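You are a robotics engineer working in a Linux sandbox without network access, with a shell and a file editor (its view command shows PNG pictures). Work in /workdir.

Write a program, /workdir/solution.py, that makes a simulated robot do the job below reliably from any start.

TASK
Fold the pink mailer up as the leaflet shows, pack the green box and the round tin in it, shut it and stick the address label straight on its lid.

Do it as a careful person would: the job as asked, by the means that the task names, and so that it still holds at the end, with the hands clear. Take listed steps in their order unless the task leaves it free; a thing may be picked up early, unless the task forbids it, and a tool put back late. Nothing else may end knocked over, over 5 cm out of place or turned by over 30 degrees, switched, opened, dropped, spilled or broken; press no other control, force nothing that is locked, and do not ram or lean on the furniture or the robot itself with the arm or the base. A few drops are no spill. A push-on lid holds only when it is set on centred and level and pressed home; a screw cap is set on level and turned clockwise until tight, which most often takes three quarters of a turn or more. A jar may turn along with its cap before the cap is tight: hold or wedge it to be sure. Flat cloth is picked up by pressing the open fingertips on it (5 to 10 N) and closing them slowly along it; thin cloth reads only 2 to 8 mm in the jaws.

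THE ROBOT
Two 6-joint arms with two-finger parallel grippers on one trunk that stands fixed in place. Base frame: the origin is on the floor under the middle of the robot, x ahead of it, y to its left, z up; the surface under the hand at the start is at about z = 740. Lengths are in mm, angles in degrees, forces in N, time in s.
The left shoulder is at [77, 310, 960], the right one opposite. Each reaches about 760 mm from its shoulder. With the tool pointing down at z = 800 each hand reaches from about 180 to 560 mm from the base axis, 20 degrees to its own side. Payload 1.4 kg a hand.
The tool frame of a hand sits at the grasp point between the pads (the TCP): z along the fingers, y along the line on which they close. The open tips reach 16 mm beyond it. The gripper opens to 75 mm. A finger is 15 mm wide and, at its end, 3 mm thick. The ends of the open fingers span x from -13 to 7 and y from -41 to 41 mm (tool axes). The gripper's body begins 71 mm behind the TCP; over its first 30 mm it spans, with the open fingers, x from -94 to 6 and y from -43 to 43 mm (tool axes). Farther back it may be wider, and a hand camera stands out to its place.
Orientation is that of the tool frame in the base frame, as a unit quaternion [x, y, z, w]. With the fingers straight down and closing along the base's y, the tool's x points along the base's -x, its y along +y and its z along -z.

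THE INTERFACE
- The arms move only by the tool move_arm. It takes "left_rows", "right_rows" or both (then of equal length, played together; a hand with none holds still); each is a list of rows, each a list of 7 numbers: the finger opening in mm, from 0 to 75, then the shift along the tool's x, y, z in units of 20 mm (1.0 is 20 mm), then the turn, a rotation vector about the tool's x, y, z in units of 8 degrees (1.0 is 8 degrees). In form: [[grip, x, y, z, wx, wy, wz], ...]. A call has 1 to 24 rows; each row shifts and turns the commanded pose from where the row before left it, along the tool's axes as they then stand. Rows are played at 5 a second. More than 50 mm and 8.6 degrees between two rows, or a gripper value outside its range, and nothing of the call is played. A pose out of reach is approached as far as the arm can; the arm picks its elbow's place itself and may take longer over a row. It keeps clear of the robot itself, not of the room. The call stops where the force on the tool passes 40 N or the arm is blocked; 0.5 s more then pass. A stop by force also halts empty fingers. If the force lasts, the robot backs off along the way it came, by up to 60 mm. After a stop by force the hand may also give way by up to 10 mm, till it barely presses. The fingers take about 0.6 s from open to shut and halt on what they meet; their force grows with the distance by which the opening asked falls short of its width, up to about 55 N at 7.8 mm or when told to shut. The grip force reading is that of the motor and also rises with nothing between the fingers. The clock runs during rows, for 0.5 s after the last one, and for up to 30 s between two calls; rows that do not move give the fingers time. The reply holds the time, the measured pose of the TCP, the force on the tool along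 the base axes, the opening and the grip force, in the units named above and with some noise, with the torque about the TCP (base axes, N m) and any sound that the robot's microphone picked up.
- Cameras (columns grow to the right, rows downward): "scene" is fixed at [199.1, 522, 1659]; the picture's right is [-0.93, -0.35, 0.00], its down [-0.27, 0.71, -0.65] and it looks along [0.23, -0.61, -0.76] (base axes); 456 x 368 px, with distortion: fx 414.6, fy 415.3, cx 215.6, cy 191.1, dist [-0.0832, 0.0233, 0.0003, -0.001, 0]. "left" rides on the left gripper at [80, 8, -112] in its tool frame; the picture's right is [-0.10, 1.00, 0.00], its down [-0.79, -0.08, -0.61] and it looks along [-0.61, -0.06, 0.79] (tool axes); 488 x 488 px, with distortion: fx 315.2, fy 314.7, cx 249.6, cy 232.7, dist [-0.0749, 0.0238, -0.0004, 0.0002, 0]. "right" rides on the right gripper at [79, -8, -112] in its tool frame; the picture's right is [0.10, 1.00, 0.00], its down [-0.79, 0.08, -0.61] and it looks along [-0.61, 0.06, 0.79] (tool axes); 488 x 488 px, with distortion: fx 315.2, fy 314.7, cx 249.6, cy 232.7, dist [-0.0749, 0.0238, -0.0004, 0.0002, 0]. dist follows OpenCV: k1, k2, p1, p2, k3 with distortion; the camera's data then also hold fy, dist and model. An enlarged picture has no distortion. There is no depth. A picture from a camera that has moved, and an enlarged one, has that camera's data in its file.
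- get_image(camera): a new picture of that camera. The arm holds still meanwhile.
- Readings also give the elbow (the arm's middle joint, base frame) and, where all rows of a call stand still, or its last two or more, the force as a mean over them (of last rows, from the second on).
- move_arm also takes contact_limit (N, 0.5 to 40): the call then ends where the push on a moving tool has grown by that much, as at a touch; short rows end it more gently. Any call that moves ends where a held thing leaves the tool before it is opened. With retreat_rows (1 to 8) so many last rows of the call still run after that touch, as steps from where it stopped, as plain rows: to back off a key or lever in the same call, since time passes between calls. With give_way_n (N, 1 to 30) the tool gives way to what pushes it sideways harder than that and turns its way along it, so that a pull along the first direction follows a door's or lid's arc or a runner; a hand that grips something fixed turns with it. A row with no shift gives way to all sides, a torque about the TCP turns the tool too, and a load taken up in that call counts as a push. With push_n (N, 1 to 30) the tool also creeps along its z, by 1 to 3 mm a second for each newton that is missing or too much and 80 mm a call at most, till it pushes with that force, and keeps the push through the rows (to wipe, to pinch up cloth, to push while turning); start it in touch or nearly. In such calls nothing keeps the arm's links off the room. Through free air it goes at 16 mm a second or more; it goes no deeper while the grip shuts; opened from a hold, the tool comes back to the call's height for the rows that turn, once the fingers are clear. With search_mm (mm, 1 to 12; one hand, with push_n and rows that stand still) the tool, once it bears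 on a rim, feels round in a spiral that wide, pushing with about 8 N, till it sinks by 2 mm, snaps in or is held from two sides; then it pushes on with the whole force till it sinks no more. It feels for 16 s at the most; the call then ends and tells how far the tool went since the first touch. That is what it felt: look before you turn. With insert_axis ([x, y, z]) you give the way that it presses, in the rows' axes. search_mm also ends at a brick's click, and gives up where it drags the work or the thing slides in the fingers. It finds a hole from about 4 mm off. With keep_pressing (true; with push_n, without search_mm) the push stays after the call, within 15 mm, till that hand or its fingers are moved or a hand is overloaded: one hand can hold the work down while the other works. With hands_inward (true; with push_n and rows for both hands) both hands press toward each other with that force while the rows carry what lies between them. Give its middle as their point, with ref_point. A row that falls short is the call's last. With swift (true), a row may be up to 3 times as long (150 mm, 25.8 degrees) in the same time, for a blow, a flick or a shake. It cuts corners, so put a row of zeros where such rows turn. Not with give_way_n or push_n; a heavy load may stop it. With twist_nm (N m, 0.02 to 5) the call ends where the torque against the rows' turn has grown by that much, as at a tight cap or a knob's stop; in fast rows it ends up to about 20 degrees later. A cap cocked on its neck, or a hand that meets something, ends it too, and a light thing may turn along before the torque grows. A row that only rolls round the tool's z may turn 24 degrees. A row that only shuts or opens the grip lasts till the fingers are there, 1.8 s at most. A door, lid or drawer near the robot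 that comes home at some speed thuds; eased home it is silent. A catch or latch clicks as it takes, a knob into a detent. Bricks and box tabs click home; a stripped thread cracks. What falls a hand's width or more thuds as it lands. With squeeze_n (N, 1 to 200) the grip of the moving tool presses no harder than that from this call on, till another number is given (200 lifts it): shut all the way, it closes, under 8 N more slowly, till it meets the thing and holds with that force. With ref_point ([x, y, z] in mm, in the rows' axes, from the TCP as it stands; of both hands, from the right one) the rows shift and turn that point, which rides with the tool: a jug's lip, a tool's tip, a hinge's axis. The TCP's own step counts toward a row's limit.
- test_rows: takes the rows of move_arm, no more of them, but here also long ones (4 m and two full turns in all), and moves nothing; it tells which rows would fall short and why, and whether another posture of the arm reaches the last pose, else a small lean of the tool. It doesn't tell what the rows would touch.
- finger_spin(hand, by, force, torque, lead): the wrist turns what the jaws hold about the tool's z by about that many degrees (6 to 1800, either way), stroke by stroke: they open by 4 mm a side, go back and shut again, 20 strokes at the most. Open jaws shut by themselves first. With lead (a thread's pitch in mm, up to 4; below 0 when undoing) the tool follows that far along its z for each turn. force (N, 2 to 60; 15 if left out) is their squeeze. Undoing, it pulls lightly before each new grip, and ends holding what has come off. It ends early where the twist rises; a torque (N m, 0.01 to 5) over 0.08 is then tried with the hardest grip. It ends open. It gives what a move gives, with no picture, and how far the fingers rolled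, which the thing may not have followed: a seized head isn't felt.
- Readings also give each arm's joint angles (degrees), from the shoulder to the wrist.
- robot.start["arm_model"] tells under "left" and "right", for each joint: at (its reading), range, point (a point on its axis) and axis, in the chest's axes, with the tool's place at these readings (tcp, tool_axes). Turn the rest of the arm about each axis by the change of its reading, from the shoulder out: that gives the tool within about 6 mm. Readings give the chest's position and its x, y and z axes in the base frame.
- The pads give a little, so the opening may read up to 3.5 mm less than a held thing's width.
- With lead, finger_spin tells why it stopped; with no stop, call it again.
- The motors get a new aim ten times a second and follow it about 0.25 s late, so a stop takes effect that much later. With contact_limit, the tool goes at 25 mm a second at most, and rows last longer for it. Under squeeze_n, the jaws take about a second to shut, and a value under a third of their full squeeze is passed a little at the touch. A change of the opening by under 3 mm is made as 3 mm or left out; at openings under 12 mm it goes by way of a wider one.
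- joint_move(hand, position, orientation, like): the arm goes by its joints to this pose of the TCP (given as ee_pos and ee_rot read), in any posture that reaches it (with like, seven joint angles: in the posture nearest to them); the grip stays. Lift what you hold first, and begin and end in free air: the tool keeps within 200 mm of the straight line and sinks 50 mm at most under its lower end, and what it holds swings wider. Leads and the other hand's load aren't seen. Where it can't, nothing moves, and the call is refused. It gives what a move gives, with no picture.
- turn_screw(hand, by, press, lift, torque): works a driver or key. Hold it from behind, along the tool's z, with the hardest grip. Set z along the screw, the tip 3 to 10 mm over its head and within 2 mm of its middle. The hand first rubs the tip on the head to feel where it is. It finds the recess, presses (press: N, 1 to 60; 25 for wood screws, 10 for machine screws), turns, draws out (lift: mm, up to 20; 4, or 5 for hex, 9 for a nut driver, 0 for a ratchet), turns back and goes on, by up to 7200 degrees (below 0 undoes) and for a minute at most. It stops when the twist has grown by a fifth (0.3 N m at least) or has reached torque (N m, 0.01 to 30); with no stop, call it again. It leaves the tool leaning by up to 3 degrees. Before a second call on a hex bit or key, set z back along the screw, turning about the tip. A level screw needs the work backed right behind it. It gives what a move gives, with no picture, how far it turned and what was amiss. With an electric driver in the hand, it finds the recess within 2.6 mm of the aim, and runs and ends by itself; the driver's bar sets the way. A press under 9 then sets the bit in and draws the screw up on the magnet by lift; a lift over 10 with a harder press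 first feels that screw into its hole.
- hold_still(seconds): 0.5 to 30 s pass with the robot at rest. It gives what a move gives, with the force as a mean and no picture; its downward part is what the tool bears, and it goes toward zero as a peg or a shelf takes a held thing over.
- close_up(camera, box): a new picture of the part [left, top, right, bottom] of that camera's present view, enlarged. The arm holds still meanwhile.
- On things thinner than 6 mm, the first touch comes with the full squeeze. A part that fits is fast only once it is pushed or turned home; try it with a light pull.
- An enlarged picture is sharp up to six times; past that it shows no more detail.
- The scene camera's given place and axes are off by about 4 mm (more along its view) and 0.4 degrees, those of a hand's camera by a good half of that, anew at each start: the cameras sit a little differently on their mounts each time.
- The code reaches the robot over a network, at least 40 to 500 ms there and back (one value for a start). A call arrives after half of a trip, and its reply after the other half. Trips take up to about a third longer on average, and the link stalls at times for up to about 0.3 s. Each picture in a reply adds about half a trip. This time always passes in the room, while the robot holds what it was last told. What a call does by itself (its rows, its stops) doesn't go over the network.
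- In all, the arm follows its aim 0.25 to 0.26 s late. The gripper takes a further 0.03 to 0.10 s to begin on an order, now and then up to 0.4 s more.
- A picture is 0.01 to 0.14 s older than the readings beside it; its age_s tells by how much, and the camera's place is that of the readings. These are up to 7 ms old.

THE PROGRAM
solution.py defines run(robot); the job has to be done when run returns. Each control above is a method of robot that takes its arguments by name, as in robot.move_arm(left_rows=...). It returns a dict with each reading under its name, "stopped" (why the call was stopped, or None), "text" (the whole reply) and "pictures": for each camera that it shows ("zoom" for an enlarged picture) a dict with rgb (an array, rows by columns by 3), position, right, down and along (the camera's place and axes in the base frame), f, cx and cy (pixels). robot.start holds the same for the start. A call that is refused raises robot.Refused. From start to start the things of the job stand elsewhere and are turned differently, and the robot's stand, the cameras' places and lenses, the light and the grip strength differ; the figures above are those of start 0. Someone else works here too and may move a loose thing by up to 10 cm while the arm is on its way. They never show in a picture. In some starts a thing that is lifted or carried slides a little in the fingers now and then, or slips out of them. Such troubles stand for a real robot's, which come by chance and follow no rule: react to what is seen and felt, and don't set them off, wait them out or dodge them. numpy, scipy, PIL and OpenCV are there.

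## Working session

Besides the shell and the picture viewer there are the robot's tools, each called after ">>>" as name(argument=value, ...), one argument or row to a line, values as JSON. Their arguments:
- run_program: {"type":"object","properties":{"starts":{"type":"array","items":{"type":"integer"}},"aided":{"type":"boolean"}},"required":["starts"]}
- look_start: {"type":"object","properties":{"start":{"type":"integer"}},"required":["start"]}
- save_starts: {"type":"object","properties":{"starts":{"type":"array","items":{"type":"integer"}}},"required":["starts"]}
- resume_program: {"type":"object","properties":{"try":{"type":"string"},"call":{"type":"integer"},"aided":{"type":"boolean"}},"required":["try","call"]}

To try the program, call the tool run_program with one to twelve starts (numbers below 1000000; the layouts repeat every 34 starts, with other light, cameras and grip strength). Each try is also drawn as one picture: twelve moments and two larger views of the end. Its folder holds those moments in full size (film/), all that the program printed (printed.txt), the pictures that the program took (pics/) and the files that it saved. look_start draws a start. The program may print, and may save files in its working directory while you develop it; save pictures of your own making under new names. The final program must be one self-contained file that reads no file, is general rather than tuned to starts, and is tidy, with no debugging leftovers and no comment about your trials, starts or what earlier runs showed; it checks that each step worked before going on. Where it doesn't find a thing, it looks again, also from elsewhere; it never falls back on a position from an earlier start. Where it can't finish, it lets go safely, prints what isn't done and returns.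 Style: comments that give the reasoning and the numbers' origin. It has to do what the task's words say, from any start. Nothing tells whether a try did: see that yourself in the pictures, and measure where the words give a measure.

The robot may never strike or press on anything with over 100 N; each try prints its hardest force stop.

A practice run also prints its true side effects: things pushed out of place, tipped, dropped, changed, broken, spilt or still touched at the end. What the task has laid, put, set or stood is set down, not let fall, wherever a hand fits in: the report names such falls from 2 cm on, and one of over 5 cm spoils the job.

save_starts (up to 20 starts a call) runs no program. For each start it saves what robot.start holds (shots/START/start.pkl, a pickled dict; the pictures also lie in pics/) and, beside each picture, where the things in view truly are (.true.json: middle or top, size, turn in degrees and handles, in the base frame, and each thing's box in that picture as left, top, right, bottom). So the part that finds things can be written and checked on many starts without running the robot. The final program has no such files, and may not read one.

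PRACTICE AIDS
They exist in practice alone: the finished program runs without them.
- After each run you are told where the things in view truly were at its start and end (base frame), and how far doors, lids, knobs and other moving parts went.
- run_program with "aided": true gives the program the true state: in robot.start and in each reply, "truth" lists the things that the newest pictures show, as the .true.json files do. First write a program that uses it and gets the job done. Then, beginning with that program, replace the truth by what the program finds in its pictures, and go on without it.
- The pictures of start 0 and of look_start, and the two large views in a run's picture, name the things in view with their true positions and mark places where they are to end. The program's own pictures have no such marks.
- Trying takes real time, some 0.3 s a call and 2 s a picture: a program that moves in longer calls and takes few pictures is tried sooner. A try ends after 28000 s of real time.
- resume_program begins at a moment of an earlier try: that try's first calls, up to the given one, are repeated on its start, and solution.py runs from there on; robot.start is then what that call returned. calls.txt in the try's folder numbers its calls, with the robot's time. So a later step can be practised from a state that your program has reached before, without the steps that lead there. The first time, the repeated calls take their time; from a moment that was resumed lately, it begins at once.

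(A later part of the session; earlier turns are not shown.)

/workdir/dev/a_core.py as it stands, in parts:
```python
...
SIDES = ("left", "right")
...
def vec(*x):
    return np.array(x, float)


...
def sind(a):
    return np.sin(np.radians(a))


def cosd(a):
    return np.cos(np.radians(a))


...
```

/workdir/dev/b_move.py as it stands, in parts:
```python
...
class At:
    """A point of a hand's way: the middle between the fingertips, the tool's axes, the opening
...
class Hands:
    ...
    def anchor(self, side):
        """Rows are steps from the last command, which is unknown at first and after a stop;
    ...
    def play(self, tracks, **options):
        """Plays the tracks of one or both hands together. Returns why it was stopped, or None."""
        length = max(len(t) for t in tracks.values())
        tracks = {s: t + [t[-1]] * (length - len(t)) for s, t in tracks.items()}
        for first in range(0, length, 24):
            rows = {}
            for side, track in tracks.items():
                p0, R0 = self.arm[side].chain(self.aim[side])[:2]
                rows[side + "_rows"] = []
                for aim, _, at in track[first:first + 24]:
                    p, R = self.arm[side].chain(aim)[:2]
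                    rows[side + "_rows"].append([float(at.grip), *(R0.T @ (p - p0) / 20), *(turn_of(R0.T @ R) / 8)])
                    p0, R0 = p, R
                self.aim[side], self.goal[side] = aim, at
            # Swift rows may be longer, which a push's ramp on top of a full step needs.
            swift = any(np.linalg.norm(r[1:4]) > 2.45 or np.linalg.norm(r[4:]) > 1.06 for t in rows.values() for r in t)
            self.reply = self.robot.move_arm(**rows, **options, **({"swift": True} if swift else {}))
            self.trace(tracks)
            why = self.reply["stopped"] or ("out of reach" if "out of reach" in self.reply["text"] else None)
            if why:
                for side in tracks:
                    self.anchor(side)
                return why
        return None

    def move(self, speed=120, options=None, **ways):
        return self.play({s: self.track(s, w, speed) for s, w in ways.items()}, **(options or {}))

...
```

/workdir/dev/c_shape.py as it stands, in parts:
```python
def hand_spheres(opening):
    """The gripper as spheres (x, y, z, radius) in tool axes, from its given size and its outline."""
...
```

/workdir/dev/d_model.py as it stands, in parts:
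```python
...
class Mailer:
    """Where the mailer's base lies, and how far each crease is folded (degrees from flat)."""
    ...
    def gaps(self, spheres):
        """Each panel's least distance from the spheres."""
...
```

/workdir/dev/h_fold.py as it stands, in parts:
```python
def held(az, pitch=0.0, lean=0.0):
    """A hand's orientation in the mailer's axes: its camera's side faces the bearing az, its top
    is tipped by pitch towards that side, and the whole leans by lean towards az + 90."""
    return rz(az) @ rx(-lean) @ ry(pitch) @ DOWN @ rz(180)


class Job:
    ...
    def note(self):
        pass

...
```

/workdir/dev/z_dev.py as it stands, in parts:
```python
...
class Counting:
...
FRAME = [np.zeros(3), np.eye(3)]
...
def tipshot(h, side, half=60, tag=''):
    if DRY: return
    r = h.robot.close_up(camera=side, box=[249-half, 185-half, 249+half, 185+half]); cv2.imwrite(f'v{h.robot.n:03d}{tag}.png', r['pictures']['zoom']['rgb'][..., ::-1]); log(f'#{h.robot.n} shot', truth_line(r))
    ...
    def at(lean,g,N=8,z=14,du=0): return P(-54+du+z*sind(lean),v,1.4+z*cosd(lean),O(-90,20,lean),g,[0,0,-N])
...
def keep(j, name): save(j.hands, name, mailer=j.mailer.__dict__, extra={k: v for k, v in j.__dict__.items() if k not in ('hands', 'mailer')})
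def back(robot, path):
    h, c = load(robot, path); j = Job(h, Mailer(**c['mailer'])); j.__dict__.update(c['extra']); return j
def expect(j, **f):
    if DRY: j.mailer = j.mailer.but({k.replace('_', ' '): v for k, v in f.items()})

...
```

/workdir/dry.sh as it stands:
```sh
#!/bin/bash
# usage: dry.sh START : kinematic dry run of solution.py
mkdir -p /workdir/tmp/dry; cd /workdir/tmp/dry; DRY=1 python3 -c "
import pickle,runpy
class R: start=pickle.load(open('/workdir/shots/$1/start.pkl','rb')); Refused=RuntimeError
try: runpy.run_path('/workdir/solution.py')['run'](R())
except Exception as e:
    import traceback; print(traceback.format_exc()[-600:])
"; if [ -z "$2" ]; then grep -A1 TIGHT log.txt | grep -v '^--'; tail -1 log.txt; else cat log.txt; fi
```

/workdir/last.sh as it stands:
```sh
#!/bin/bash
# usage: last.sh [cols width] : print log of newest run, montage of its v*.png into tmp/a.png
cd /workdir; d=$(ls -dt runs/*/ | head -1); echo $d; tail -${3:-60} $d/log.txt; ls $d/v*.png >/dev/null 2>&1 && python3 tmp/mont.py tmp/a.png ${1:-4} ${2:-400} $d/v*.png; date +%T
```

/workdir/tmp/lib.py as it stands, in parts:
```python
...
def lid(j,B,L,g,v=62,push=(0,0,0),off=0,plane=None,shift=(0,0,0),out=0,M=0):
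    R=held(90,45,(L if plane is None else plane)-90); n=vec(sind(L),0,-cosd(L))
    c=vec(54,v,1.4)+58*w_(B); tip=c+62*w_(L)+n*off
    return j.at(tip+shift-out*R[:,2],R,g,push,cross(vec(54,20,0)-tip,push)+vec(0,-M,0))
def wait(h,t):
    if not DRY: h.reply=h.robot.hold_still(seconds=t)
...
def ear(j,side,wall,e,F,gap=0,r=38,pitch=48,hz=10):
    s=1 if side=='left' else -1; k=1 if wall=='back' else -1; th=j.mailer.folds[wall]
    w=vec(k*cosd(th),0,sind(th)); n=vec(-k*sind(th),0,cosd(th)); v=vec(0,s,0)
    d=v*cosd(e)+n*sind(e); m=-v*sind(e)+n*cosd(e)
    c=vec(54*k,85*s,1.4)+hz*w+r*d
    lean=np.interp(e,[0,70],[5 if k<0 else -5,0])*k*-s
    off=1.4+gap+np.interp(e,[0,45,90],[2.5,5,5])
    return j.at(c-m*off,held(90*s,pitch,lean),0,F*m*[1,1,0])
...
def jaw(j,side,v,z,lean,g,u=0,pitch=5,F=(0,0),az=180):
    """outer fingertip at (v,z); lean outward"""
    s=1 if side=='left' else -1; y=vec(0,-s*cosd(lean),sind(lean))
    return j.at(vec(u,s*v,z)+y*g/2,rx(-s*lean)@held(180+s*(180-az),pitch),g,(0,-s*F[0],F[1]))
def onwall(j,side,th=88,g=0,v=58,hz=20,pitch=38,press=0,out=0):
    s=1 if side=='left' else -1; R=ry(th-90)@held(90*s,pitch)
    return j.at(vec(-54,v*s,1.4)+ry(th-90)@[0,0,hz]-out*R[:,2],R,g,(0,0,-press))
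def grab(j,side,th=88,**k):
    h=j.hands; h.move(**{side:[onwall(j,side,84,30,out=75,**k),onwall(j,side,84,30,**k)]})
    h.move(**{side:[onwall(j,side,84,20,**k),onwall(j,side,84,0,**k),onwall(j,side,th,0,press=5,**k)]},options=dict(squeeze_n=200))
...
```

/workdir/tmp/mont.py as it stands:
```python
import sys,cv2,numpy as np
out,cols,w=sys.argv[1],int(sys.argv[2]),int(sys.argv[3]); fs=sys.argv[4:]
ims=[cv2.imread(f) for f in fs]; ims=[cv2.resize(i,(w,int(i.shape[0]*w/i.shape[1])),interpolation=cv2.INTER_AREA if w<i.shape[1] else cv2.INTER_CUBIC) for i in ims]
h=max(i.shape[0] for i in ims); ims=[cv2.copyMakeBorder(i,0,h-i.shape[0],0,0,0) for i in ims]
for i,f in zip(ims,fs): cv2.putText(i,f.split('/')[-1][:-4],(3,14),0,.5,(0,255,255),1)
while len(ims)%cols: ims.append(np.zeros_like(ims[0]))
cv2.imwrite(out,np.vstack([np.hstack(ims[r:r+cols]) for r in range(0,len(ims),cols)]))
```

View /workdir/tmp/a.png

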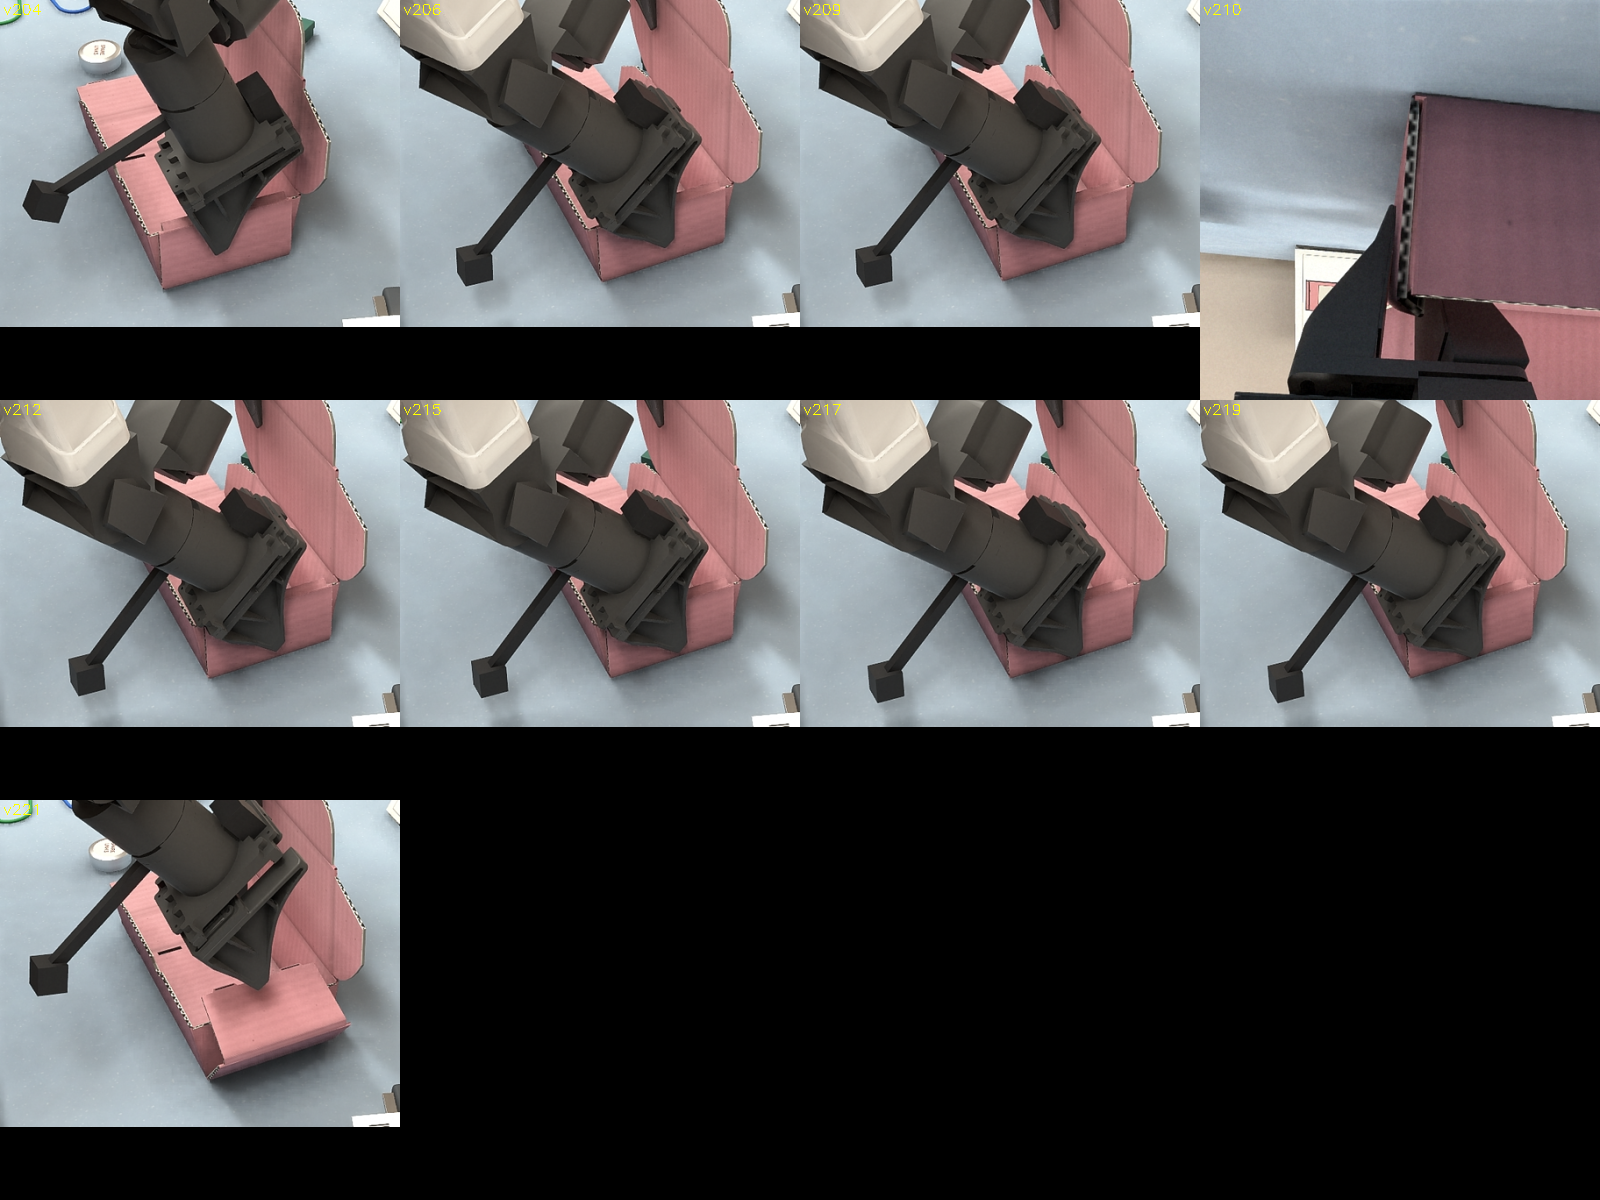

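```bash
cd /workdir && cat > tmp/o1.py <<'E'
import sys; sys.path.insert(0,'/workdir')
exec(open('/workdir/dev/a_core.py').read()+open('/workdir/dev/b_move.py').read()+open('/workdir/dev/c_shape.py').read()+open('/workdir/dev/d_model.py').read()+open('/workdir/dev/h_fold.py').read())
np.set_printoptions(precision=0,suppress=True,linewidth=200)
H=hand_spheres(0); fing=H[:,2]>-20
def S_(tip,R):
    S=H.copy(); S[:,:3]=(H[:,:3]-[0,0,16])@R.T+tip; return S
for B in (72,):
  for e in (0,20,45,70,95,120,140):
    m=Mailer((0,0,0),np.eye(3),{'back':B,'front':85,'left back ear':e})
    w=vec(cosd(B),0,sind(B)); n=vec(-sind(B),0,cosd(B)); v=vec(0,1,0)
    d=v*cosd(e)+n*sind(e); mm=-v*sind(e)+n*cosd(e)
    res=[]
    for az in (90,110,130,150):
      for p in (10,20,30,36,42):
        for lean in (-10,0,10,20,30):
          R=held(az,p,lean); tip=vec(54,85,1.4)+14*w+40*d
          # back off until fingers clear the ear
          for off in np.arange(0,40,1.5):
              S=S_(tip-off*mm,R); g=m.gaps(S[fing])['left back ear']
              if g>-0.7: break
          g=m.gaps(S[~fing]); k=min(g,key=g.get); t=(S[~fing,2]-S[~fing,3]).min()
          res.append((min(g[k],t-18),az,p,lean,off,k,t))
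    res.sort(reverse=True); print('e',e)
    for r in [r for r in res if r[4]<14][:5]: print('   %.0f az %d p %d lean %d off %.0f %s table %.0f'%r)
E
time python3 tmp/o1.py
```

```text
e 0
   -3 az 110 p 42 lean -10 off 14 left wing table 35
   -7 az 110 p 36 lean -10 off 14 left wing table 40
   -8 az 90 p 36 lean -10 off 10 left wing table 41
   -8 az 90 p 42 lean -10 off 10 left wing table 36
   -9 az 90 p 30 lean -10 off 10 left wing table 44
e 20
   1 az 130 p 42 lean -10 off 12 left wing table 40
   -7 az 90 p 42 lean -10 off 10 left wing table 40
   -7 az 110 p 42 lean -10 off 10 left wing table 40
   -8 az 90 p 36 lean -10 off 12 left wing table 45
   -9 az 130 p 36 lean -10 off 12 left wing table 45
e 45
   16 az 90 p 42 lean 30 off 14 left back ear table 40
   14 az 110 p 42 lean 0 off 14 left back ear table 46
   13 az 130 p 42 lean -10 off 9 left back ear table 46
   12 az 90 p 42 lean 0 off 14 left wing table 46
   12 az 150 p 42 lean -10 off 9 left back ear table 46
e 70
   20 az 90 p 42 lean 30 off 8 left back ear table 45
   19 az 90 p 42 lean 0 off 8 left back ear table 51
   19 az 90 p 36 lean 0 off 12 left back ear table 56
   19 az 90 p 42 lean 20 off 9 left back ear table 48
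   18 az 90 p 36 lean 30 off 10 left back ear table 48
e 95
   22 az 90 p 42 lean 30 off 4 left front ear table 47
   22 az 90 p 42 lean 20 off 4 left back ear table 50
   21 az 90 p 42 lean 10 off 4 left back ear table 52
   21 az 130 p 42 lean -10 off 4 left back ear table 52
   21 az 110 p 42 lean 0 off 4 left back ear table 52
e 120
   25 az 90 p 42 lean 20 off 3 left back ear table 49
   24 az 90 p 36 lean 20 off 4 left back ear table 53
   24 az 150 p 42 lean -10 off 4 left back ear table 51
   24 az 130 p 42 lean 0 off 4 left back ear table 51
   23 az 90 p 42 lean 10 off 4 left back ear table 51
e 140
   26 az 90 p 42 lean 20 off 3 left back ear table 46
   24 az 90 p 36 lean 20 off 3 left back ear table 50
   24 az 150 p 42 lean 0 off 3 left back ear table 49
   24 az 110 p 30 lean 20 off 4 left back ear table 53
   24 az 110 p 42 lean 10 off 3 left back ear table 48
real	0m14.211s
user	0m10.749s
sys	0m0.204s
```

```bash
cd /workdir && cat >> tmp/lib.py <<'E'
def one(j,side,wall,pitch,hz,top=140,hold=6):
    h=j.hands; s=1 if side=='left' else -1; n=f'{side} {wall} ear'; E=lambda e,F,gap=0: ear(j,side,wall,e,F,gap=gap,pitch=pitch,hz=hz)
    w=E(8,0,gap=9); out=j.mailer.R@vec(0,35*s,25)
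    h.move(**{side:[At(w.tip+out+[0,0,50],w.R,0),At(w.tip+out),w]}); j.note()
    for es in ((15,30,45),(60,75,90,105,120,top)):
        h.move(**{side:[E(e,np.interp(e,[0,40,135],[0.5,1.5,2])) for e in es]},speed=60); j.note(**{n:es[-1]})
    wait(h,hold)
    h.move(**{side:[E(e,0) for e in (120,100,80,65)]+[j.at((0,140*s,45)),j.at((-20,150*s,100))]},speed=80); expect(j,**{n:85}); j.look()
E
cat tmp/lib.py - <<'E' | ./mk.sh
def run(robot):
    j=back(robot,'046_start5/s5'); h=j.hands
    h.move(right=[j.at((-30,-130,130),held(180,20),30),j.at((-54,-130,130),held(-90,38),30)])
    grab(j,'right',v=45); j.note(front=88)
    L=lambda *a,**k: lid(j,*a,plane=88,**k)
    h.move(left=[L(80,78,0),L(75,75,50),L(75,75,50),L(75,75,50,out=110)]); expect(j,back=68,lid=0); j.look(); keep(j,'s0')
    one(j,'left','back',46,10)
    one(j,'left','front',32,14,top=135); keep(j,'s1')
E
./dry.sh 5 all
```

```text
#205 r [ -54. -130.  130.] q [ 18.  -3. 132.  40.  57. -77.]
#206 r [-56.1 -45.   21.3] q [ 38.  16. 146. -11.  66. -55.]
#207 r [-54.7 -45.   21.4] q [ 36.  19. 143.  -3.  65. -55.]
    NEAR L lid:1 tuck:-2 left wing:-1 
    NEAR R right inner:-6 
#208 l [ 87.8 139.8 195. ] q [ 14.  12. 103.  44.  47. -61.]
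SAVED s0 call 208
#209 l [ 65.1 124.5   7.7] q [ 19.  29. 134. -14.  50. -56.]
    NEAR R right inner:-6 
#210 l [ 37.  116.4  19. ] q [ 22.  24. 138. -13.  49. -51.]
    NEAR R right inner:-6 
#211 l [30.6 60.  21.7] q [ 31.  27. 132. -18.  54. -41.]
    NEAR R right inner:-6 
#212 l [-20. 150. 100.] q [ 20.  -4. 145.  10.  49. -53.]
#213 l [-62.4 124.5  15.1] q [ 42.   9. 154. -16.  71. -36.]
    NEAR R right inner:-6 
#214 l [-32.2 116.4  16.2] q [ 37.  15. 145. -11.  68. -41.]
    NEAR R right inner:-6 
#215 l [-23.1  62.7  16.5] q [ 43.  22. 134.  -6.  67. -34.]
    NEAR R right inner:-6 
#216 l [-20. 150. 100.] q [ 29.  -2. 137.  21.  64. -49.]
SAVED s1 call 216
```

```bash
cd /workdir && cat tmp/lib.py - <<'E' | ./mk.sh
def run(robot):
    j=back(robot,'046_start5/s5'); h=j.hands
    h.move(right=[j.at((-30,-130,130),held(180,20),30),j.at((-54,-110,130),held(-90,25),30)])
    grab(j,'right',v=40,pitch=25); j.note(front=88)
    L=lambda *a,**k: lid(j,*a,plane=88,**k)
    h.move(left=[L(80,78,0),L(75,75,50),L(75,75,50),L(75,75,50,out=110)]); expect(j,back=68,lid=0); j.look(); keep(j,'s0')
    one(j,'left','back',46,10)
    one(j,'left','front',32,14,top=135); keep(j,'s1')
    Mh=lambda z,g,f=0,u=22: j.at((u,85,z),held(180,38),g,(0,0,-f))
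    h.move(left=[Mh(90,36,u=10),Mh(24,36)]); j.note()
    h.move(left=[Mh(24,20),Mh(24,0),Mh(24,0),Mh(24,0),Mh(24,0)],options=dict(squeeze_n=5)); j.note()
    h.move(left=[Mh(6,0,10)]*3,speed=30); j.note(back=90)
    h.move(left=[Mh(6,0,6)]*3,options=dict(squeeze_n=200))
    h.move(right=[onwall(j,'right',88,30,v=40,pitch=25)]*3+[onwall(j,'right',88,30,v=40,pitch=25,out=90)]); j.look(); keep(j,'s2')
E
./dry.sh 5 all | tail -22
```

```text
    NEAR R right inner:1 
    TIGHT body 90 arms -4 real 14
#215 l [-23.1  62.7  16.5] q [ 43.  22. 134.  -6.  67. -34.]
    NEAR R right inner:1 
    TIGHT body 97 arms 6 real 24
#216 l [-20. 150. 100.] q [ 29.  -2. 137.  21.  64. -49.]
SAVED s1 call 216
    TIGHT body 14 arms -10 real 3
#217 l [22. 85. 24.] q [ 52.  23. 131.  -2. 121.  54.]
    NEAR R right inner:1 
    TIGHT body 18 arms -10 real 3
#218 l [22. 85. 24.] q [ 52.  23. 131.  -2. 121.  54.]
    NEAR R right inner:1 
    TIGHT body -7 arms -10 real 3
#219 l [22. 85.  6.] q [ 52.  29. 133.  -2. 117.  54.]
    NEAR L left front ear:-6 left back ear:-1 left wing:1 
    NEAR R right inner:1 
    TIGHT body -2 arms -4 real 6
#220 l [22. 85.  6.] q [ 52.  28. 132.  -4. 119.  54.]
    TIGHT body 75 arms -2 real 6
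#221 r [-57.5 -78.  102.9] q [ 38.   2. 131.  29.  74. -57.]
SAVED s2 call 221
```

```bash
cd /workdir && cat tmp/lib.py - <<'E' | ./mk.sh
def run(robot):
    j=back(robot,'046_start5/s5'); h=j.hands; G=dict(v=48,pitch=32)
    h.move(right=[j.at((-30,-130,130),held(180,20),30),j.at((-54,-120,130),held(-90,32),30)])
    grab(j,'right',**G); j.note(front=88)
    L=lambda *a,**k: lid(j,*a,plane=88,**k)
    h.move(left=[L(80,78,0),L(75,75,50),L(75,75,50),L(75,75,50,out=110)]); expect(j,back=68,lid=0); j.look(); keep(j,'s0')
    one(j,'left','back',46,10)
    one(j,'left','front',32,14,top=135)
    j.mailer=Mailer(j.mailer.origin+[20,0,0],j.mailer.R,j.mailer.folds); FRAME[0]=j.mailer.origin
    h.move(right=[onwall(j,'right',88,0,**G)]*3+[onwall(j,'right',86,30,**G)]*3+[onwall(j,'right',86,30,out=90,**G),j.at((-30,-190,130))],speed=80); j.look(); keep(j,'s1')
    Mh=lambda z,g,f=0,u=20: j.at((u,85,z),held(180,36),g,(0,0,-f))
    h.move(left=[Mh(90,36,u=10),Mh(24,36)]); j.note()
    h.move(left=[Mh(24,20),Mh(24,0),Mh(24,0),Mh(24,0),Mh(24,0)],options=dict(squeeze_n=5)); j.note()
    h.move(left=[Mh(6,0,10)]*3,speed=30); j.note(back=90)
    h.move(left=[Mh(6,0,6)]*3,options=dict(squeeze_n=200)); j.look(); keep(j,'s2')
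    S=lambda v,z,lean,g,f=(0,0),p=22: jaw(j,'right',v,z,lean,g,F=f,u=-4,pitch=p)
    h.move(right=[S(190,120,25,50),S(175,60,38,50),S(170,48,38,50),S(135,42,38,50,(1,0))]); j.note()
    h.move(right=[S(112,42,38,50,(2,0)),S(91,46,36,50,(3,0))],speed=60); j.note(right_outer=88,right_inner=68); keep(j,'s3')
    h.move(right=[S(91,42,15,46,(2,-2)),S(91,32,0,38,(0,-3))],speed=40); j.note(right_top=68,right_inner=68)
    h.move(right=[S(91,24,0,26,(0,-3)),S(90,20,0,18,(0,-2))],speed=40); j.note(right_top=85,right_inner=85)
    h.move(right=[S(90,18,0,10,(0,-2))]+[j.at((-4,-85,18),grip=0,push=(0,0,-3))]*2,speed=40); j.note(); keep(j,'s4')
E
./dry.sh 5 all | tail -42
```

```text
#208 l [ 87.8 139.8 195. ] q [ 14.  12. 103.  44.  47. -61.]
SAVED s0 call 208
#209 l [ 65.1 124.5   7.7] q [ 19.  29. 134. -14.  50. -56.]
    NEAR R right inner:-5 
#210 l [ 37.  116.4  19. ] q [ 22.  24. 138. -13.  49. -51.]
    NEAR R right inner:-5 
#211 l [30.6 60.  21.7] q [ 31.  27. 132. -18.  54. -41.]
    NEAR R right inner:-5 
#212 l [-20. 150. 100.] q [ 20.  -4. 145.  10.  49. -53.]
#213 l [-62.4 124.5  15.1] q [ 42.   9. 154. -16.  71. -36.]
    NEAR R right inner:-5 
#214 l [-32.2 116.4  16.2] q [ 37.  15. 145. -11.  68. -41.]
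    NEAR R right inner:-5 
#215 l [-23.1  62.7  16.5] q [ 43.  22. 134.  -6.  67. -34.]
    NEAR R right inner:-5 
#216 l [-20. 150. 100.] q [ 29.  -2. 137.  21.  64. -49.]
#217 r [ -30. -190.  130.] q [  7.   3. 124.  46.  62. -90.]
SAVED s1 call 217
#218 l [20. 85. 24.] q [ 49.  25. 127.  -0. 118.  51.]
#219 l [20. 85. 24.] q [ 49.  25. 127.  -0. 118.  51.]
    TIGHT body 13 arms 99 real 152
#220 l [20. 85.  6.] q [ 49.  31. 129.  -0. 115.  51.]
    NEAR L lid:0 left front ear:-6 left back ear:0 left wing:-0 
#221 l [20. 85.  6.] q [ 49.  30. 128.  -2. 116.  51.]
SAVED s2 call 221
#222 r [  -4.  -115.3   57.4] q [ 12.  17. 141. -10.  61.  21.]
    NEAR L lid:1 left front ear:-6 left back ear:0 left wing:-0 
#223 r [ -4.  -70.8  60.7] q [ 22.  17. 139. -13.  67.  29.]
    NEAR L lid:1 left front ear:-6 left back ear:0 left wing:-0 
SAVED s3 call 223
    TIGHT body 49 arms 12 real 19
#224 r [ -4. -72.  32.] q [ 39.  25. 123.  14. 106.  30.]
    NEAR L lid:1 left front ear:-6 left back ear:0 left wing:-0 
    NEAR R lid:-0 right wing:-0 
    TIGHT body 49 arms 14 real 20
#225 r [ -4. -81.  20.] q [ 38.  26. 125.  10. 106.  28.]
    NEAR L lid:1 left front ear:-6 left back ear:0 left wing:-0 
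    NEAR R lid:-0 tuck:-3 right wing:-0 right outer:-1 right top:-1 
#226 r [ -4. -85.  18.] q [ 38.  26. 126.   9. 105.  28.]
    NEAR L lid:1 left front ear:-6 left back ear:0 left wing:-0 
    NEAR R lid:-0 tuck:-4 right wing:-0 right outer:-6 right top:-6 right inner:-3 
SAVED s4 call 226
```

>>> resume_program(
  try="runs/046_start5",
  call=204,
  aided=true,
)

```text
start 5: the program ran to its end; ended at 420 s after 45 calls; force stops 1, the hardest at 40 N; side effects: mo mailer right side is still touched; mo mailer right roll is still touched; mo mailer right inner is still touched; picture: runs/048_start5/film.png
truly, at the start (base frame, mm): pink mailer middle [338.0, -79.0, 741.0], turned -88.0 degrees; green box middle [502.0, 187.0, 749.0], turned -137.0 degrees; pink mailer inside top [342.0, -79.0, 743.0], turned -88.0 degrees; round tin middle [325.0, 218.0, 748.0], turned -100.0 degrees; address label middle [443.0, -295.0, 815.0], turned -103.0 degrees; pink mailer left front ear middle [252.0, 26.0, 741.0], turned to -0.0 degrees (shut 90.0, open 0.0); pink mailer left wall top middle [332.0, 70.0, 741.0], turned to 0.0 degrees (shut 90.0, open 0.0); pink mailer left inner wall middle [331.0, 102.0, 741.0], turned to 0.0 degrees (shut 90.0, open 0.0); pink mailer left outer wall middle [333.0, 38.0, 741.0], turned to -0.0 degrees (shut 90.0, open 0.0); pink mailer right front ear middle [260.0, -191.0, 741.0], turned to -0.0 degrees (shut 90.0, open 0.0); pink mailer right outer wall middle [342.0, -197.0, 741.0], turned to -0.0 degrees (shut 90.0, open 0.0); pink mailer front wall middle [255.0, -82.0, 741.0], turned to 0.0 degrees (shut 90.0, open 0.0); pink mailer right wall top middle [343.0, -229.0, 741.0], turned to 0.0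 degrees (shut 90.0, open 0.0); pink mailer left back ear middle [415.0, 32.0, 741.0], turned to 0.0 degrees (shut 90.0, open 0.0); pink mailer right inner wall middle [344.0, -261.0, 741.0], turned to 0.0 degrees (shut 90.0, open 0.0); pink mailer right back ear middle [423.0, -185.0, 741.0], turned to 0.0 degrees (shut 90.0, open 0.0)
truly, at the end (base frame, mm): pink mailer middle [362.0, 4.0, 741.0], turned -89.0 degrees; green box middle [502.0, 187.0, 749.0], turned -137.0 degrees; pink mailer inside top [366.0, 4.0, 743.0], turned -89.0 degrees; round tin middle [324.0, 243.0, 748.0], turned -90.0 degrees; address label middle [443.0, -295.0, 815.0], turned -103.0 degrees; pink mailer right wall top middle [363.0, -81.0, 803.0], turned to -22.6 degrees (shut 90.0, open 0.0); pink mailer right inner wall middle [363.0, -55.0, 796.0], turned to 128.0 degrees (shut 90.0, open 0.0); pink mailer right outer wall middle [363.0, -82.0, 771.0], turned to 94.6 degrees (shut 90.0, open 0.0); pink mailer left back ear middle [398.0, 95.0, 773.0], turned to 76.0 degrees (shut 90.0, open 0.0); pink mailer right back ear middle [413.0, -59.0, 771.0], turned to 154.3 degrees (shut 90.0, open 0.0); pink mailer right front ear middle [323.0, -68.0, 772.0], turned to 126.1 degrees (shut 90.0, open 0.0); pink mailer back wall middle [422.0, 4.0, 770.0], turned to 77.8 degrees (shut 90.0, open 0.0); pink mailer left outer wall middle [361.0, 121.0, 742.0], turned to 0.1 degrees (shut 90.0, open 0.0); pink mailer right lid wing middle [436.0, -94.0, 851.0], turned to 0.0 degrees (shut 90.0, open 0.0); pink mailer front wall middle [303.0, 3.0, 770.0], turned to 80.3 degrees (shut 90.0, open 0.0); pink mailer left front ear middle [302.0, 112.0, 769.0], turned to -0.9 degrees (shut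 90.0, open 0.0)
truly, parts that move: pink mailer left front ear turns from 90 (shut) to 0 (open) degrees: -0 at the start, -0.9 to -0 on the way, -0.9 at the end; pink mailer left wall top turns from 90 (shut) to 0 (open) degrees: 0 at the start, 0 to 0.8 on the way, 0.7 at the end; pink mailer left inner wall turns from 90 (shut) to 0 (open) degrees: 0 at the start, 0 to 0.3 on the way, 0.3 at the end; pink mailer left outer wall turns from 90 (shut) to 0 (open) degrees: -0 at the start, -0 to 0.6 on the way, 0.1 at the end; pink mailer right front ear turns from 90 (shut) to 0 (open) degrees: -0 at the start, -0 to 126.7 on the way, 126.1 at the end; pink mailer right outer wall turns from 90 (shut) to 0 (open) degrees: -0 at the start, -0 to 94.6 on the way, 94.6 at the end; pink mailer front wall turns from 90 (shut) to 0 (open) degrees: 0 at the start, 0 to 92.3 on the way, 80.3 at the end; pink mailer right wall top turns from 90 (shut) to 0 (open) degrees: 0 at the start, -22.6 to 55.7 on the way, -22.6 at the end
```

```bash
cd /workdir && ./last.sh 5 320 200
```

```text
runs/048_start5/
#205 352.1 R at [ -53.8 -118.2  129.3] d [ 0.2  1.8 -0.7] r [-0.3 -0.3  0.1] F [-2.9  0.6 -1.7] w 29.9 g 0.0 
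    ! stopped in row 7 (right hand): the force on the tool passed its limit at 40 N (the readings are from after the stop); the commanded pose is now the measured one
#206 354.3 R at [-37.8 -35.7  54.8] d [18.3 12.3 33.5] r [ 3.9 -3.9  1. ] F [ 0.7 -0.4 -0.5] w 30.0 g 0.1 stopped in row 7 (right hand): the force on the tool passed its limit at 40 N (the readings are from after the stop); the commanded pose is now the measured one
#208 357.3 R at [-53.2 -46.3  23.3] d [1.5 1.7 2. ] r [ 0.4 -0.5  0. ] F [-2.7 -1.8  4.9] w 2.3 g 50.7 
#209   >> M[340.0, -26.0, 742.0] 5.0 tilt 0 Lw=2 Rfe=96 F=87 lid=2 Ro=40 Ri=74 Rbe=86 tuck=1 Rt=25 Lbe=5 B=85
    NEAR L tuck:-2 left wing:0 
    NEAR R right inner:1 
#210 359.9 L at [103.3 134.1 212.9] d [15.6 -5.7 17.8] r [-3.8 -2.2  0.2] F [-1.8 -0.8 -2.4] w 50.1 g 0.0 
#211   >> M[340.0, -26.0, 741.0] 5.0 tilt 0 Rfe=96 F=87 Ro=40 Ri=74 Rt=25 Rbe=86 Lw=3 B=73 tuck=1 lid=7
SAVED s0 call 211
#212 362.8 L at [103.4 114.1  39.8] d [ 38.9 -10.4  31.1] r [-4.5 -4.5  2. ] F [-3.3  8.1  7.1] 
#213   >> M[343.0, -29.0, 741.0] 3.0 tilt 0 Rfe=96 Lbe=5 F=87 Lw=7 Ro=40 Ri=74 Rt=25 Rbe=86 Lt=1
    NEAR L left wing:-2 
    NEAR R right inner:1 
#214 364.4 L at [ 75.  104.1  45.5] d [ 39.5 -12.3  28. ] r [-4.6 -4.5  1.8] F [-0.6  7.7  6. ] 
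#215   >> M[343.0, -30.0, 741.0] 2.0 tilt 0 Lbe=20 Rfe=96 F=87 Lw=37 Ro=40 Ri=74 Lt=1 Rt=25 Rbe=86
    NEAR L left wing:-1 
    NEAR R right inner:1 
#216 366.6 L at [60.2 39.6 48.5] d [ 31.3 -20.4  29. ] r [-5.1 -4.6 -0.1] F [-5.2  4.   2.9] 
#217   >> M[344.0, -32.0, 741.0] 2.0 tilt 0 Lbe=147 Rfe=96 F=87 Lw=52 B=56 Ro=40 Ri=74 lid=6 Rt=25 Rbe=86
    NEAR L left wing:-7 
#219 376.6 L at [  3.2 138.  114.2] d [ 23.2 -12.   14.2] r [-4.2 -2.5  0.3] F [ 3.3 -2.  -0.7] 
#220   >> M[344.0, -31.0, 741.0] 2.0 tilt 0 Rfe=96 F=88 Ro=40 Ri=74 Rt=25 Rbe=86 Lfe=-1 Lw=52 Lt=1 Lbe=87
#221 379.0 L at [-39.4 109.5  31.2] d [ 23.1 -15.   16.2] r [-3.7 -2.8 -0.2] F [-1.4  1.6  2.1] 
#222   >> M[344.0, -31.0, 741.0] 2.0 tilt 0 Lfe=-1 Rfe=96 F=88 Lt=1 Ro=40 Ri=74 Lbe=87 Rt=25 Rbe=86
    NEAR R right inner:1 
#223 380.6 L at [ 2.3 92.1 41.1] d [ 34.6 -24.3  24.8] r [-5.7 -5.9 -0. ] F [-2.5  1.   1.3] 
#224   >> M[343.0, -31.0, 741.0] 2.0 tilt 0 Rfe=96 Lbe=87 F=88 Lfe=-1 Lt=1 Ro=40 Ri=74 Rt=25 Lw=52
    NEAR R right inner:1 
#225 382.5 L at [-8.3 41.8 40.5] d [ 15.  -20.8  23.7] r [-5.3 -1.3 -1.3] F [-3.6  2.8  0.7] 
#226   >> M[343.0, -31.0, 741.0] 2.0 tilt 0 Rfe=96 F=88 Lbe=87 Lfe=-1 Ro=40 Ri=74 B=60 Rt=25 Rbe=86 Lt=1
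    NEAR R right inner:1 
#228 392.4 L at [  1.3 137.3 115.2] d [ 21.3 -12.7  15.2] r [-3.8 -3.   0.1] F [ 2.1 -0.9 -2.1] 
#229   >> M[343.0, -31.0, 741.0] 2.0 tilt 0 Rfe=96 F=88 Ro=40 Ri=74 Rt=25 Lw=52 Rbe=86 Lbe=87 Lfe=-1 Lt=1
#230 397.2 R at [ -30.4 -189.   129.8] d [-0.4  1.  -0.2] r [-0.1  0.  -0.2] F [ 0.6  1.7 -0.6] w 30.3 g 0.1 
#231   >> M[360.0, -32.0, 741.0] 2.0 tilt 0 Lfe=-1 Ri=68 Lw=51 Rt=22 Lbe=87 Lt=1 Ro=41 Rfe=95
SAVED s1 call 231
#232 401.4 L at [44.3 67.1 50. ] d [ 24.3 -17.9  26. ] r [-4.2 -3.1 -0.2] F [-2.4  2.   0.6] w 36.1 g 0.1 
#233   >> M[360.0, -31.0, 741.0] 2.0 tilt 0 Lbe=82 Lw=51 B=61 lid=6 Lfe=-1 Lt=1 Ri=68 F=81 Rt=22
#234 405.0 L at [43.7 68.4 47.5] d [ 23.7 -16.6  23.5] r [-4.2 -3.  -0.1] F [ 0.4 -0.5 -0.7] 
#235   >> M[360.0, -31.0, 741.0] 2.0 tilt 0 Lbe=81 Lw=51 B=61 Lfe=-1 Lt=1 lid=6 Ri=68 F=81 Rt=22
#236 407.0 L at [19.5 84.8  6.6] d [-0.5 -0.2  0.6] r [-0.2  3.1 -1. ] F [-1.4  0.2  4. ] 
#237   >> M[360.0, -31.0, 741.0] 2.0 tilt 0 Lbe=76 Lt=1 Lfe=-1 B=61 F=81 Ri=68 Lw=51 Rt=22 lid=6
#238 408.6 L at [24.4 81.4  9.8] d [ 4.4 -3.6  3.8] r [-0.9  1.9 -0.7] F [-0.9 -0.2 -1.3] 
#239   >> M[360.0, -31.0, 741.0] 2.0 tilt 0 Lbe=76 Lt=1 Lfe=-1 B=61 F=81 Lw=51 Ri=68 Rt=22 lid=6
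SAVED s2 call 239
#240 413.6 R at [  -3.5 -111.    60.9] d [0.5 4.3 3.6] r [ 1.  -0.3  0.6] F [ 1.  -2.2  1.7] w 50.3 g 0.0 
#241   >> M[360.0, -31.0, 741.0] 2.0 tilt 0 Ri=73 Rt=24 Lbe=76 Ro=52 Rfe=95 Lt=1 Rbe=86 Lfe=-1 B=61
#242 415.2 R at [ -7.6 -62.3  63.7] d [-3.6  8.5  3. ] r [1.9 0.2 1.3] F [-0.2 -2.1  0.2] w 50.3 g 0.1 
#243   >> M[353.0, 8.0, 741.0] -7.0 tilt 0 Ri=74 Rt=25 Ro=58 Lbe=76 Rbe=86 Rfe=95 B=62 F=81 Lfe=-1
SAVED s3 call 243
    TIGHT body 46 arms 10 real 10
#244 417.2 R at [  6.8 -43.4  55.2] d [10.8 28.6 23.2] r [ 7.8 -2.4  1.4] F [-5.8 -3.4 13.2] w 39.3 g 6.0 
#245   >> M[359.0, 8.0, 741.0] -3.0 tilt 0 Rt=20 Ri=90 Ro=81 Rbe=130 Lbe=76 Rfe=95 B=68 F=81 Lfe=-1
    TIGHT body 46 arms 11 real 12
#246 418.6 R at [ 15.1 -40.8  53.8] d [19.1 40.2 33.8] r [ 9.7 -3.9  1.1] F [-3.4  0.  16.4] w 24.8 g 34.4 
#247   >> M[362.0, 4.0, 741.0] 1.0 tilt 0 Rt=-19 Ri=125 Ro=95 Lbe=76 Rbe=155 Rfe=127 B=78 F=80 Lfe=-1
    TIGHT body 47 arms 18 real 21
#248 420.1 R at [ 15.5 -41.2  54. ] d [19.5 43.8 36. ] r [11.4 -3.9  0.8] F [-4.4 -1.  18.2] w 22.6 g 51.0 
#249   >> M[362.0, 4.0, 741.0] 1.0 tilt 0 Rt=-23 Ri=128 Ro=95 Lbe=76 Rbe=154 Rfe=126 B=78 F=80 Lfe=-1
SAVED s4 call 249
15:35:40
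```

```bash
cd /workdir && python3 - <<'E'
p='dev/b_move.py'; s=open(p).read()
s=s.replace("""                for side in tracks:
                    self.anchor(side)
                return why""","""                for side in SIDES:  # a stop resets the commands of both hands
                    self.anchor(side)
                return why""")
open(p,'w').write(s)
E
cat tmp/lib.py - <<'E' | ./mk.sh
def shift(j,d):
    j.mailer=Mailer(j.mailer.origin+d,j.mailer.R,j.mailer.folds); FRAME[0]=j.mailer.origin
def run(robot):
    j=back(robot,'043_start5/s4'); h=j.hands; G=dict(v=55,pitch=36)
    h.move(right=[j.at((0,-85,18),grip=40)]*3+[j.at((0,-85,90)),j.at((-54,-130,130),held(-90,36),30)]); j.look()
    h.move(left=[onwall(j,'left',86,30)]*3+[onwall(j,'left',86,30,out=90),j.at((-20,170,130))]); j.look()
    grab(j,'right',**G); shift(j,(36,-8,0)); h.move(right=[onwall(j,'right',88,0,**G)]*3+[onwall(j,'right',88,0,press=5,**G)],speed=80); expect(j,front=88); j.look(); keep(j,'s0')
    one(j,'left','back',46,10)
    one(j,'left','front',32,14,top=135)
    h.move(right=[onwall(j,'right',86,30,**G)]*3+[onwall(j,'right',86,30,out=90,**G),j.at((-30,-190,130))],speed=80); j.look(); keep(j,'s1')
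    Mh=lambda z,g,f=0,u=20: j.at((u,85,z),held(180,36),g,(0,0,-f))
    h.move(left=[Mh(90,36,u=10),Mh(24,36)]); j.note()
    h.move(left=[Mh(24,20),Mh(24,0),Mh(24,0),Mh(24,0),Mh(24,0)],options=dict(squeeze_n=5)); j.note()
    h.move(left=[Mh(6,0,10)]*3,speed=30); j.note(back=90)
    h.move(left=[Mh(6,0,6)]*3,options=dict(squeeze_n=200)); j.look(); keep(j,'s2'); tipshot(h,'left',200)
E
./dry.sh 5
```

```text
    TIGHT body 12 arms 99 real 161
#172 l [20. 85.  6.] q [ 50.  32. 127.  -0. 114.  48.]
SAVED s2 call 173
```

>>> resume_program(
  try="runs/043_start5",
  call=155,
  aided=true,
)

```text
start 5: the program crashed; ended at 354 s after 37 calls; force stops 0; side effects: mo mailer left front ear is still touched; mo mailer left back ear is still touched; picture: runs/049_start5/film.png
truly, at the start (base frame, mm): pink mailer middle [338.0, -79.0, 741.0], turned -88.0 degrees; green box middle [502.0, 187.0, 749.0], turned -137.0 degrees; pink mailer inside top [342.0, -79.0, 743.0], turned -88.0 degrees; round tin middle [325.0, 218.0, 748.0], turned -100.0 degrees; address label middle [443.0, -295.0, 815.0], turned -103.0 degrees; pink mailer left front ear middle [252.0, 26.0, 741.0], turned to -0.0 degrees (shut 90.0, open 0.0); pink mailer left wall top middle [332.0, 70.0, 741.0], turned to 0.0 degrees (shut 90.0, open 0.0); pink mailer left inner wall middle [331.0, 102.0, 741.0], turned to 0.0 degrees (shut 90.0, open 0.0); pink mailer left outer wall middle [333.0, 38.0, 741.0], turned to -0.0 degrees (shut 90.0, open 0.0); pink mailer right front ear middle [260.0, -191.0, 741.0], turned to -0.0 degrees (shut 90.0, open 0.0); pink mailer right outer wall middle [342.0, -197.0, 741.0], turned to -0.0 degrees (shut 90.0, open 0.0); pink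 mailer front wall middle [255.0, -82.0, 741.0], turned to 0.0 degrees (shut 90.0, open 0.0); pink mailer right wall top middle [343.0, -229.0, 741.0], turned to 0.0 degrees (shut 90.0, open 0.0); pink mailer left back ear middle [415.0, 32.0, 741.0], turned to 0.0 degrees (shut 90.0, open 0.0); pink mailer right inner wall middle [344.0, -261.0, 741.0], turned to 0.0 degrees (shut 90.0, open 0.0); pink mailer right back ear middle [423.0, -185.0, 741.0], turned to 0.0 degrees (shut 90.0, open 0.0)
truly, at the end (base frame, mm): pink mailer middle [355.0, -34.0, 741.0], turned -88.0 degrees; pink mailer inside top [359.0, -33.0, 743.0], turned -88.0 degrees; round tin middle [324.0, 224.0, 749.0], turned -104.0 degrees; address label middle [443.0, -295.0, 815.0], turned -103.0 degrees; pink mailer left back ear middle [391.0, 53.0, 774.0], turned to 89.0 degrees (shut 90.0, open 0.0); pink mailer left outer wall middle [352.0, 84.0, 742.0], turned to 0.2 degrees (shut 90.0, open 0.0); pink mailer left front ear middle [322.0, 52.0, 769.0], turned to 85.3 degrees (shut 90.0, open 0.0); pink mailer left wall top middle [350.0, 116.0, 742.0], turned to 0.8 degrees (shut 90.0, open 0.0); pink mailer back wall middle [417.0, -31.0, 770.0], turned to 74.4 degrees (shut 90.0, open 0.0); pink mailer left inner wall middle [349.0, 148.0, 742.0], turned to 0.3 degrees (shut 90.0, open 0.0); pink mailer left lid wing middle [435.0, 67.0, 849.0], turned to 4.3 degrees (shut 90.0, open 0.0); pink mailer front wall middle [302.0, -35.0, 770.0], turned to 90.1 degrees (shut 90.0, open 0.0); pink mailer right inner wall middle [361.0, -207.0, 762.0], turned to 44.7 degrees (shut 90.0, open 0.0); pink mailer lid middle [439.0, -31.0, 848.0], turned to -0.2 degrees (shut 90.0, open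 0.0); pink mailer right wall top middle [361.0, -183.0, 742.0], turned to 0.3 degrees (shut 90.0, open 0.0); pink mailer right front ear middle [328.0, -125.0, 769.0], turned to 77.4 degrees (shut 90.0, open 0.0)
truly, parts that move: pink mailer left front ear turns from 90 (shut) to 0 (open) degrees: -0 at the start, -1.2 to 147.2 on the way, 85.3 at the end; pink mailer left wall top turns from 90 (shut) to 0 (open) degrees: 0 at the start, 0 to 0.8 on the way, 0.8 at the end; pink mailer left inner wall turns from 90 (shut) to 0 (open) degrees: 0 at the start, 0 to 0.4 on the way, 0.3 at the end; pink mailer left outer wall turns from 90 (shut) to 0 (open) degrees: -0 at the start, -0 to 0.3 on the way, 0.2 at the end; pink mailer right front ear turns from 90 (shut) to 0 (open) degrees: -0 at the start, -0 to 86.5 on the way, 77.4 at the end; pink mailer right outer wall turns from 90 (shut) to 0 (open) degrees: -0 at the start, -0 to 0.4 on the way, 0.4 at the end; pink mailer front wall turns from 90 (shut) to 0 (open) degrees: 0 at the start, 0 to 90.2 on the way, 90.1 at the end; pink mailer right wall top turns from 90 (shut) to 0 (open) degrees: 0 at the start, 0 to 0.3 on the way, 0.3 at the end
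Traceback (most recent call last):
  File "solution.py", line 745, in run
    h.move(left=[Mh(6,0,6)]*3,options=dict(squeeze_n=200)); j.look(); keep(j,'s2'); tipshot(h,'left',200)
                                                                                    ~~~~~~~^^^^^^^^^^^^^^
  File "solution.py", line 558, in tipshot
    r = h.robot.close_up(camera=side, box=[249-half, 185-half, 249+half, 185+half]); cv2.imwrite(f'v{h.robot.n:03d}{tag}.png', r['pictures']['zoom']['rgb'][..., ::-1]); log(f'#{h.robot.n} shot', truth_line(r))
  File "solution.py", line 485, in g
    r = f(**kw); s.n += 1
Refused: -15 is not a number from 0 to 488
```

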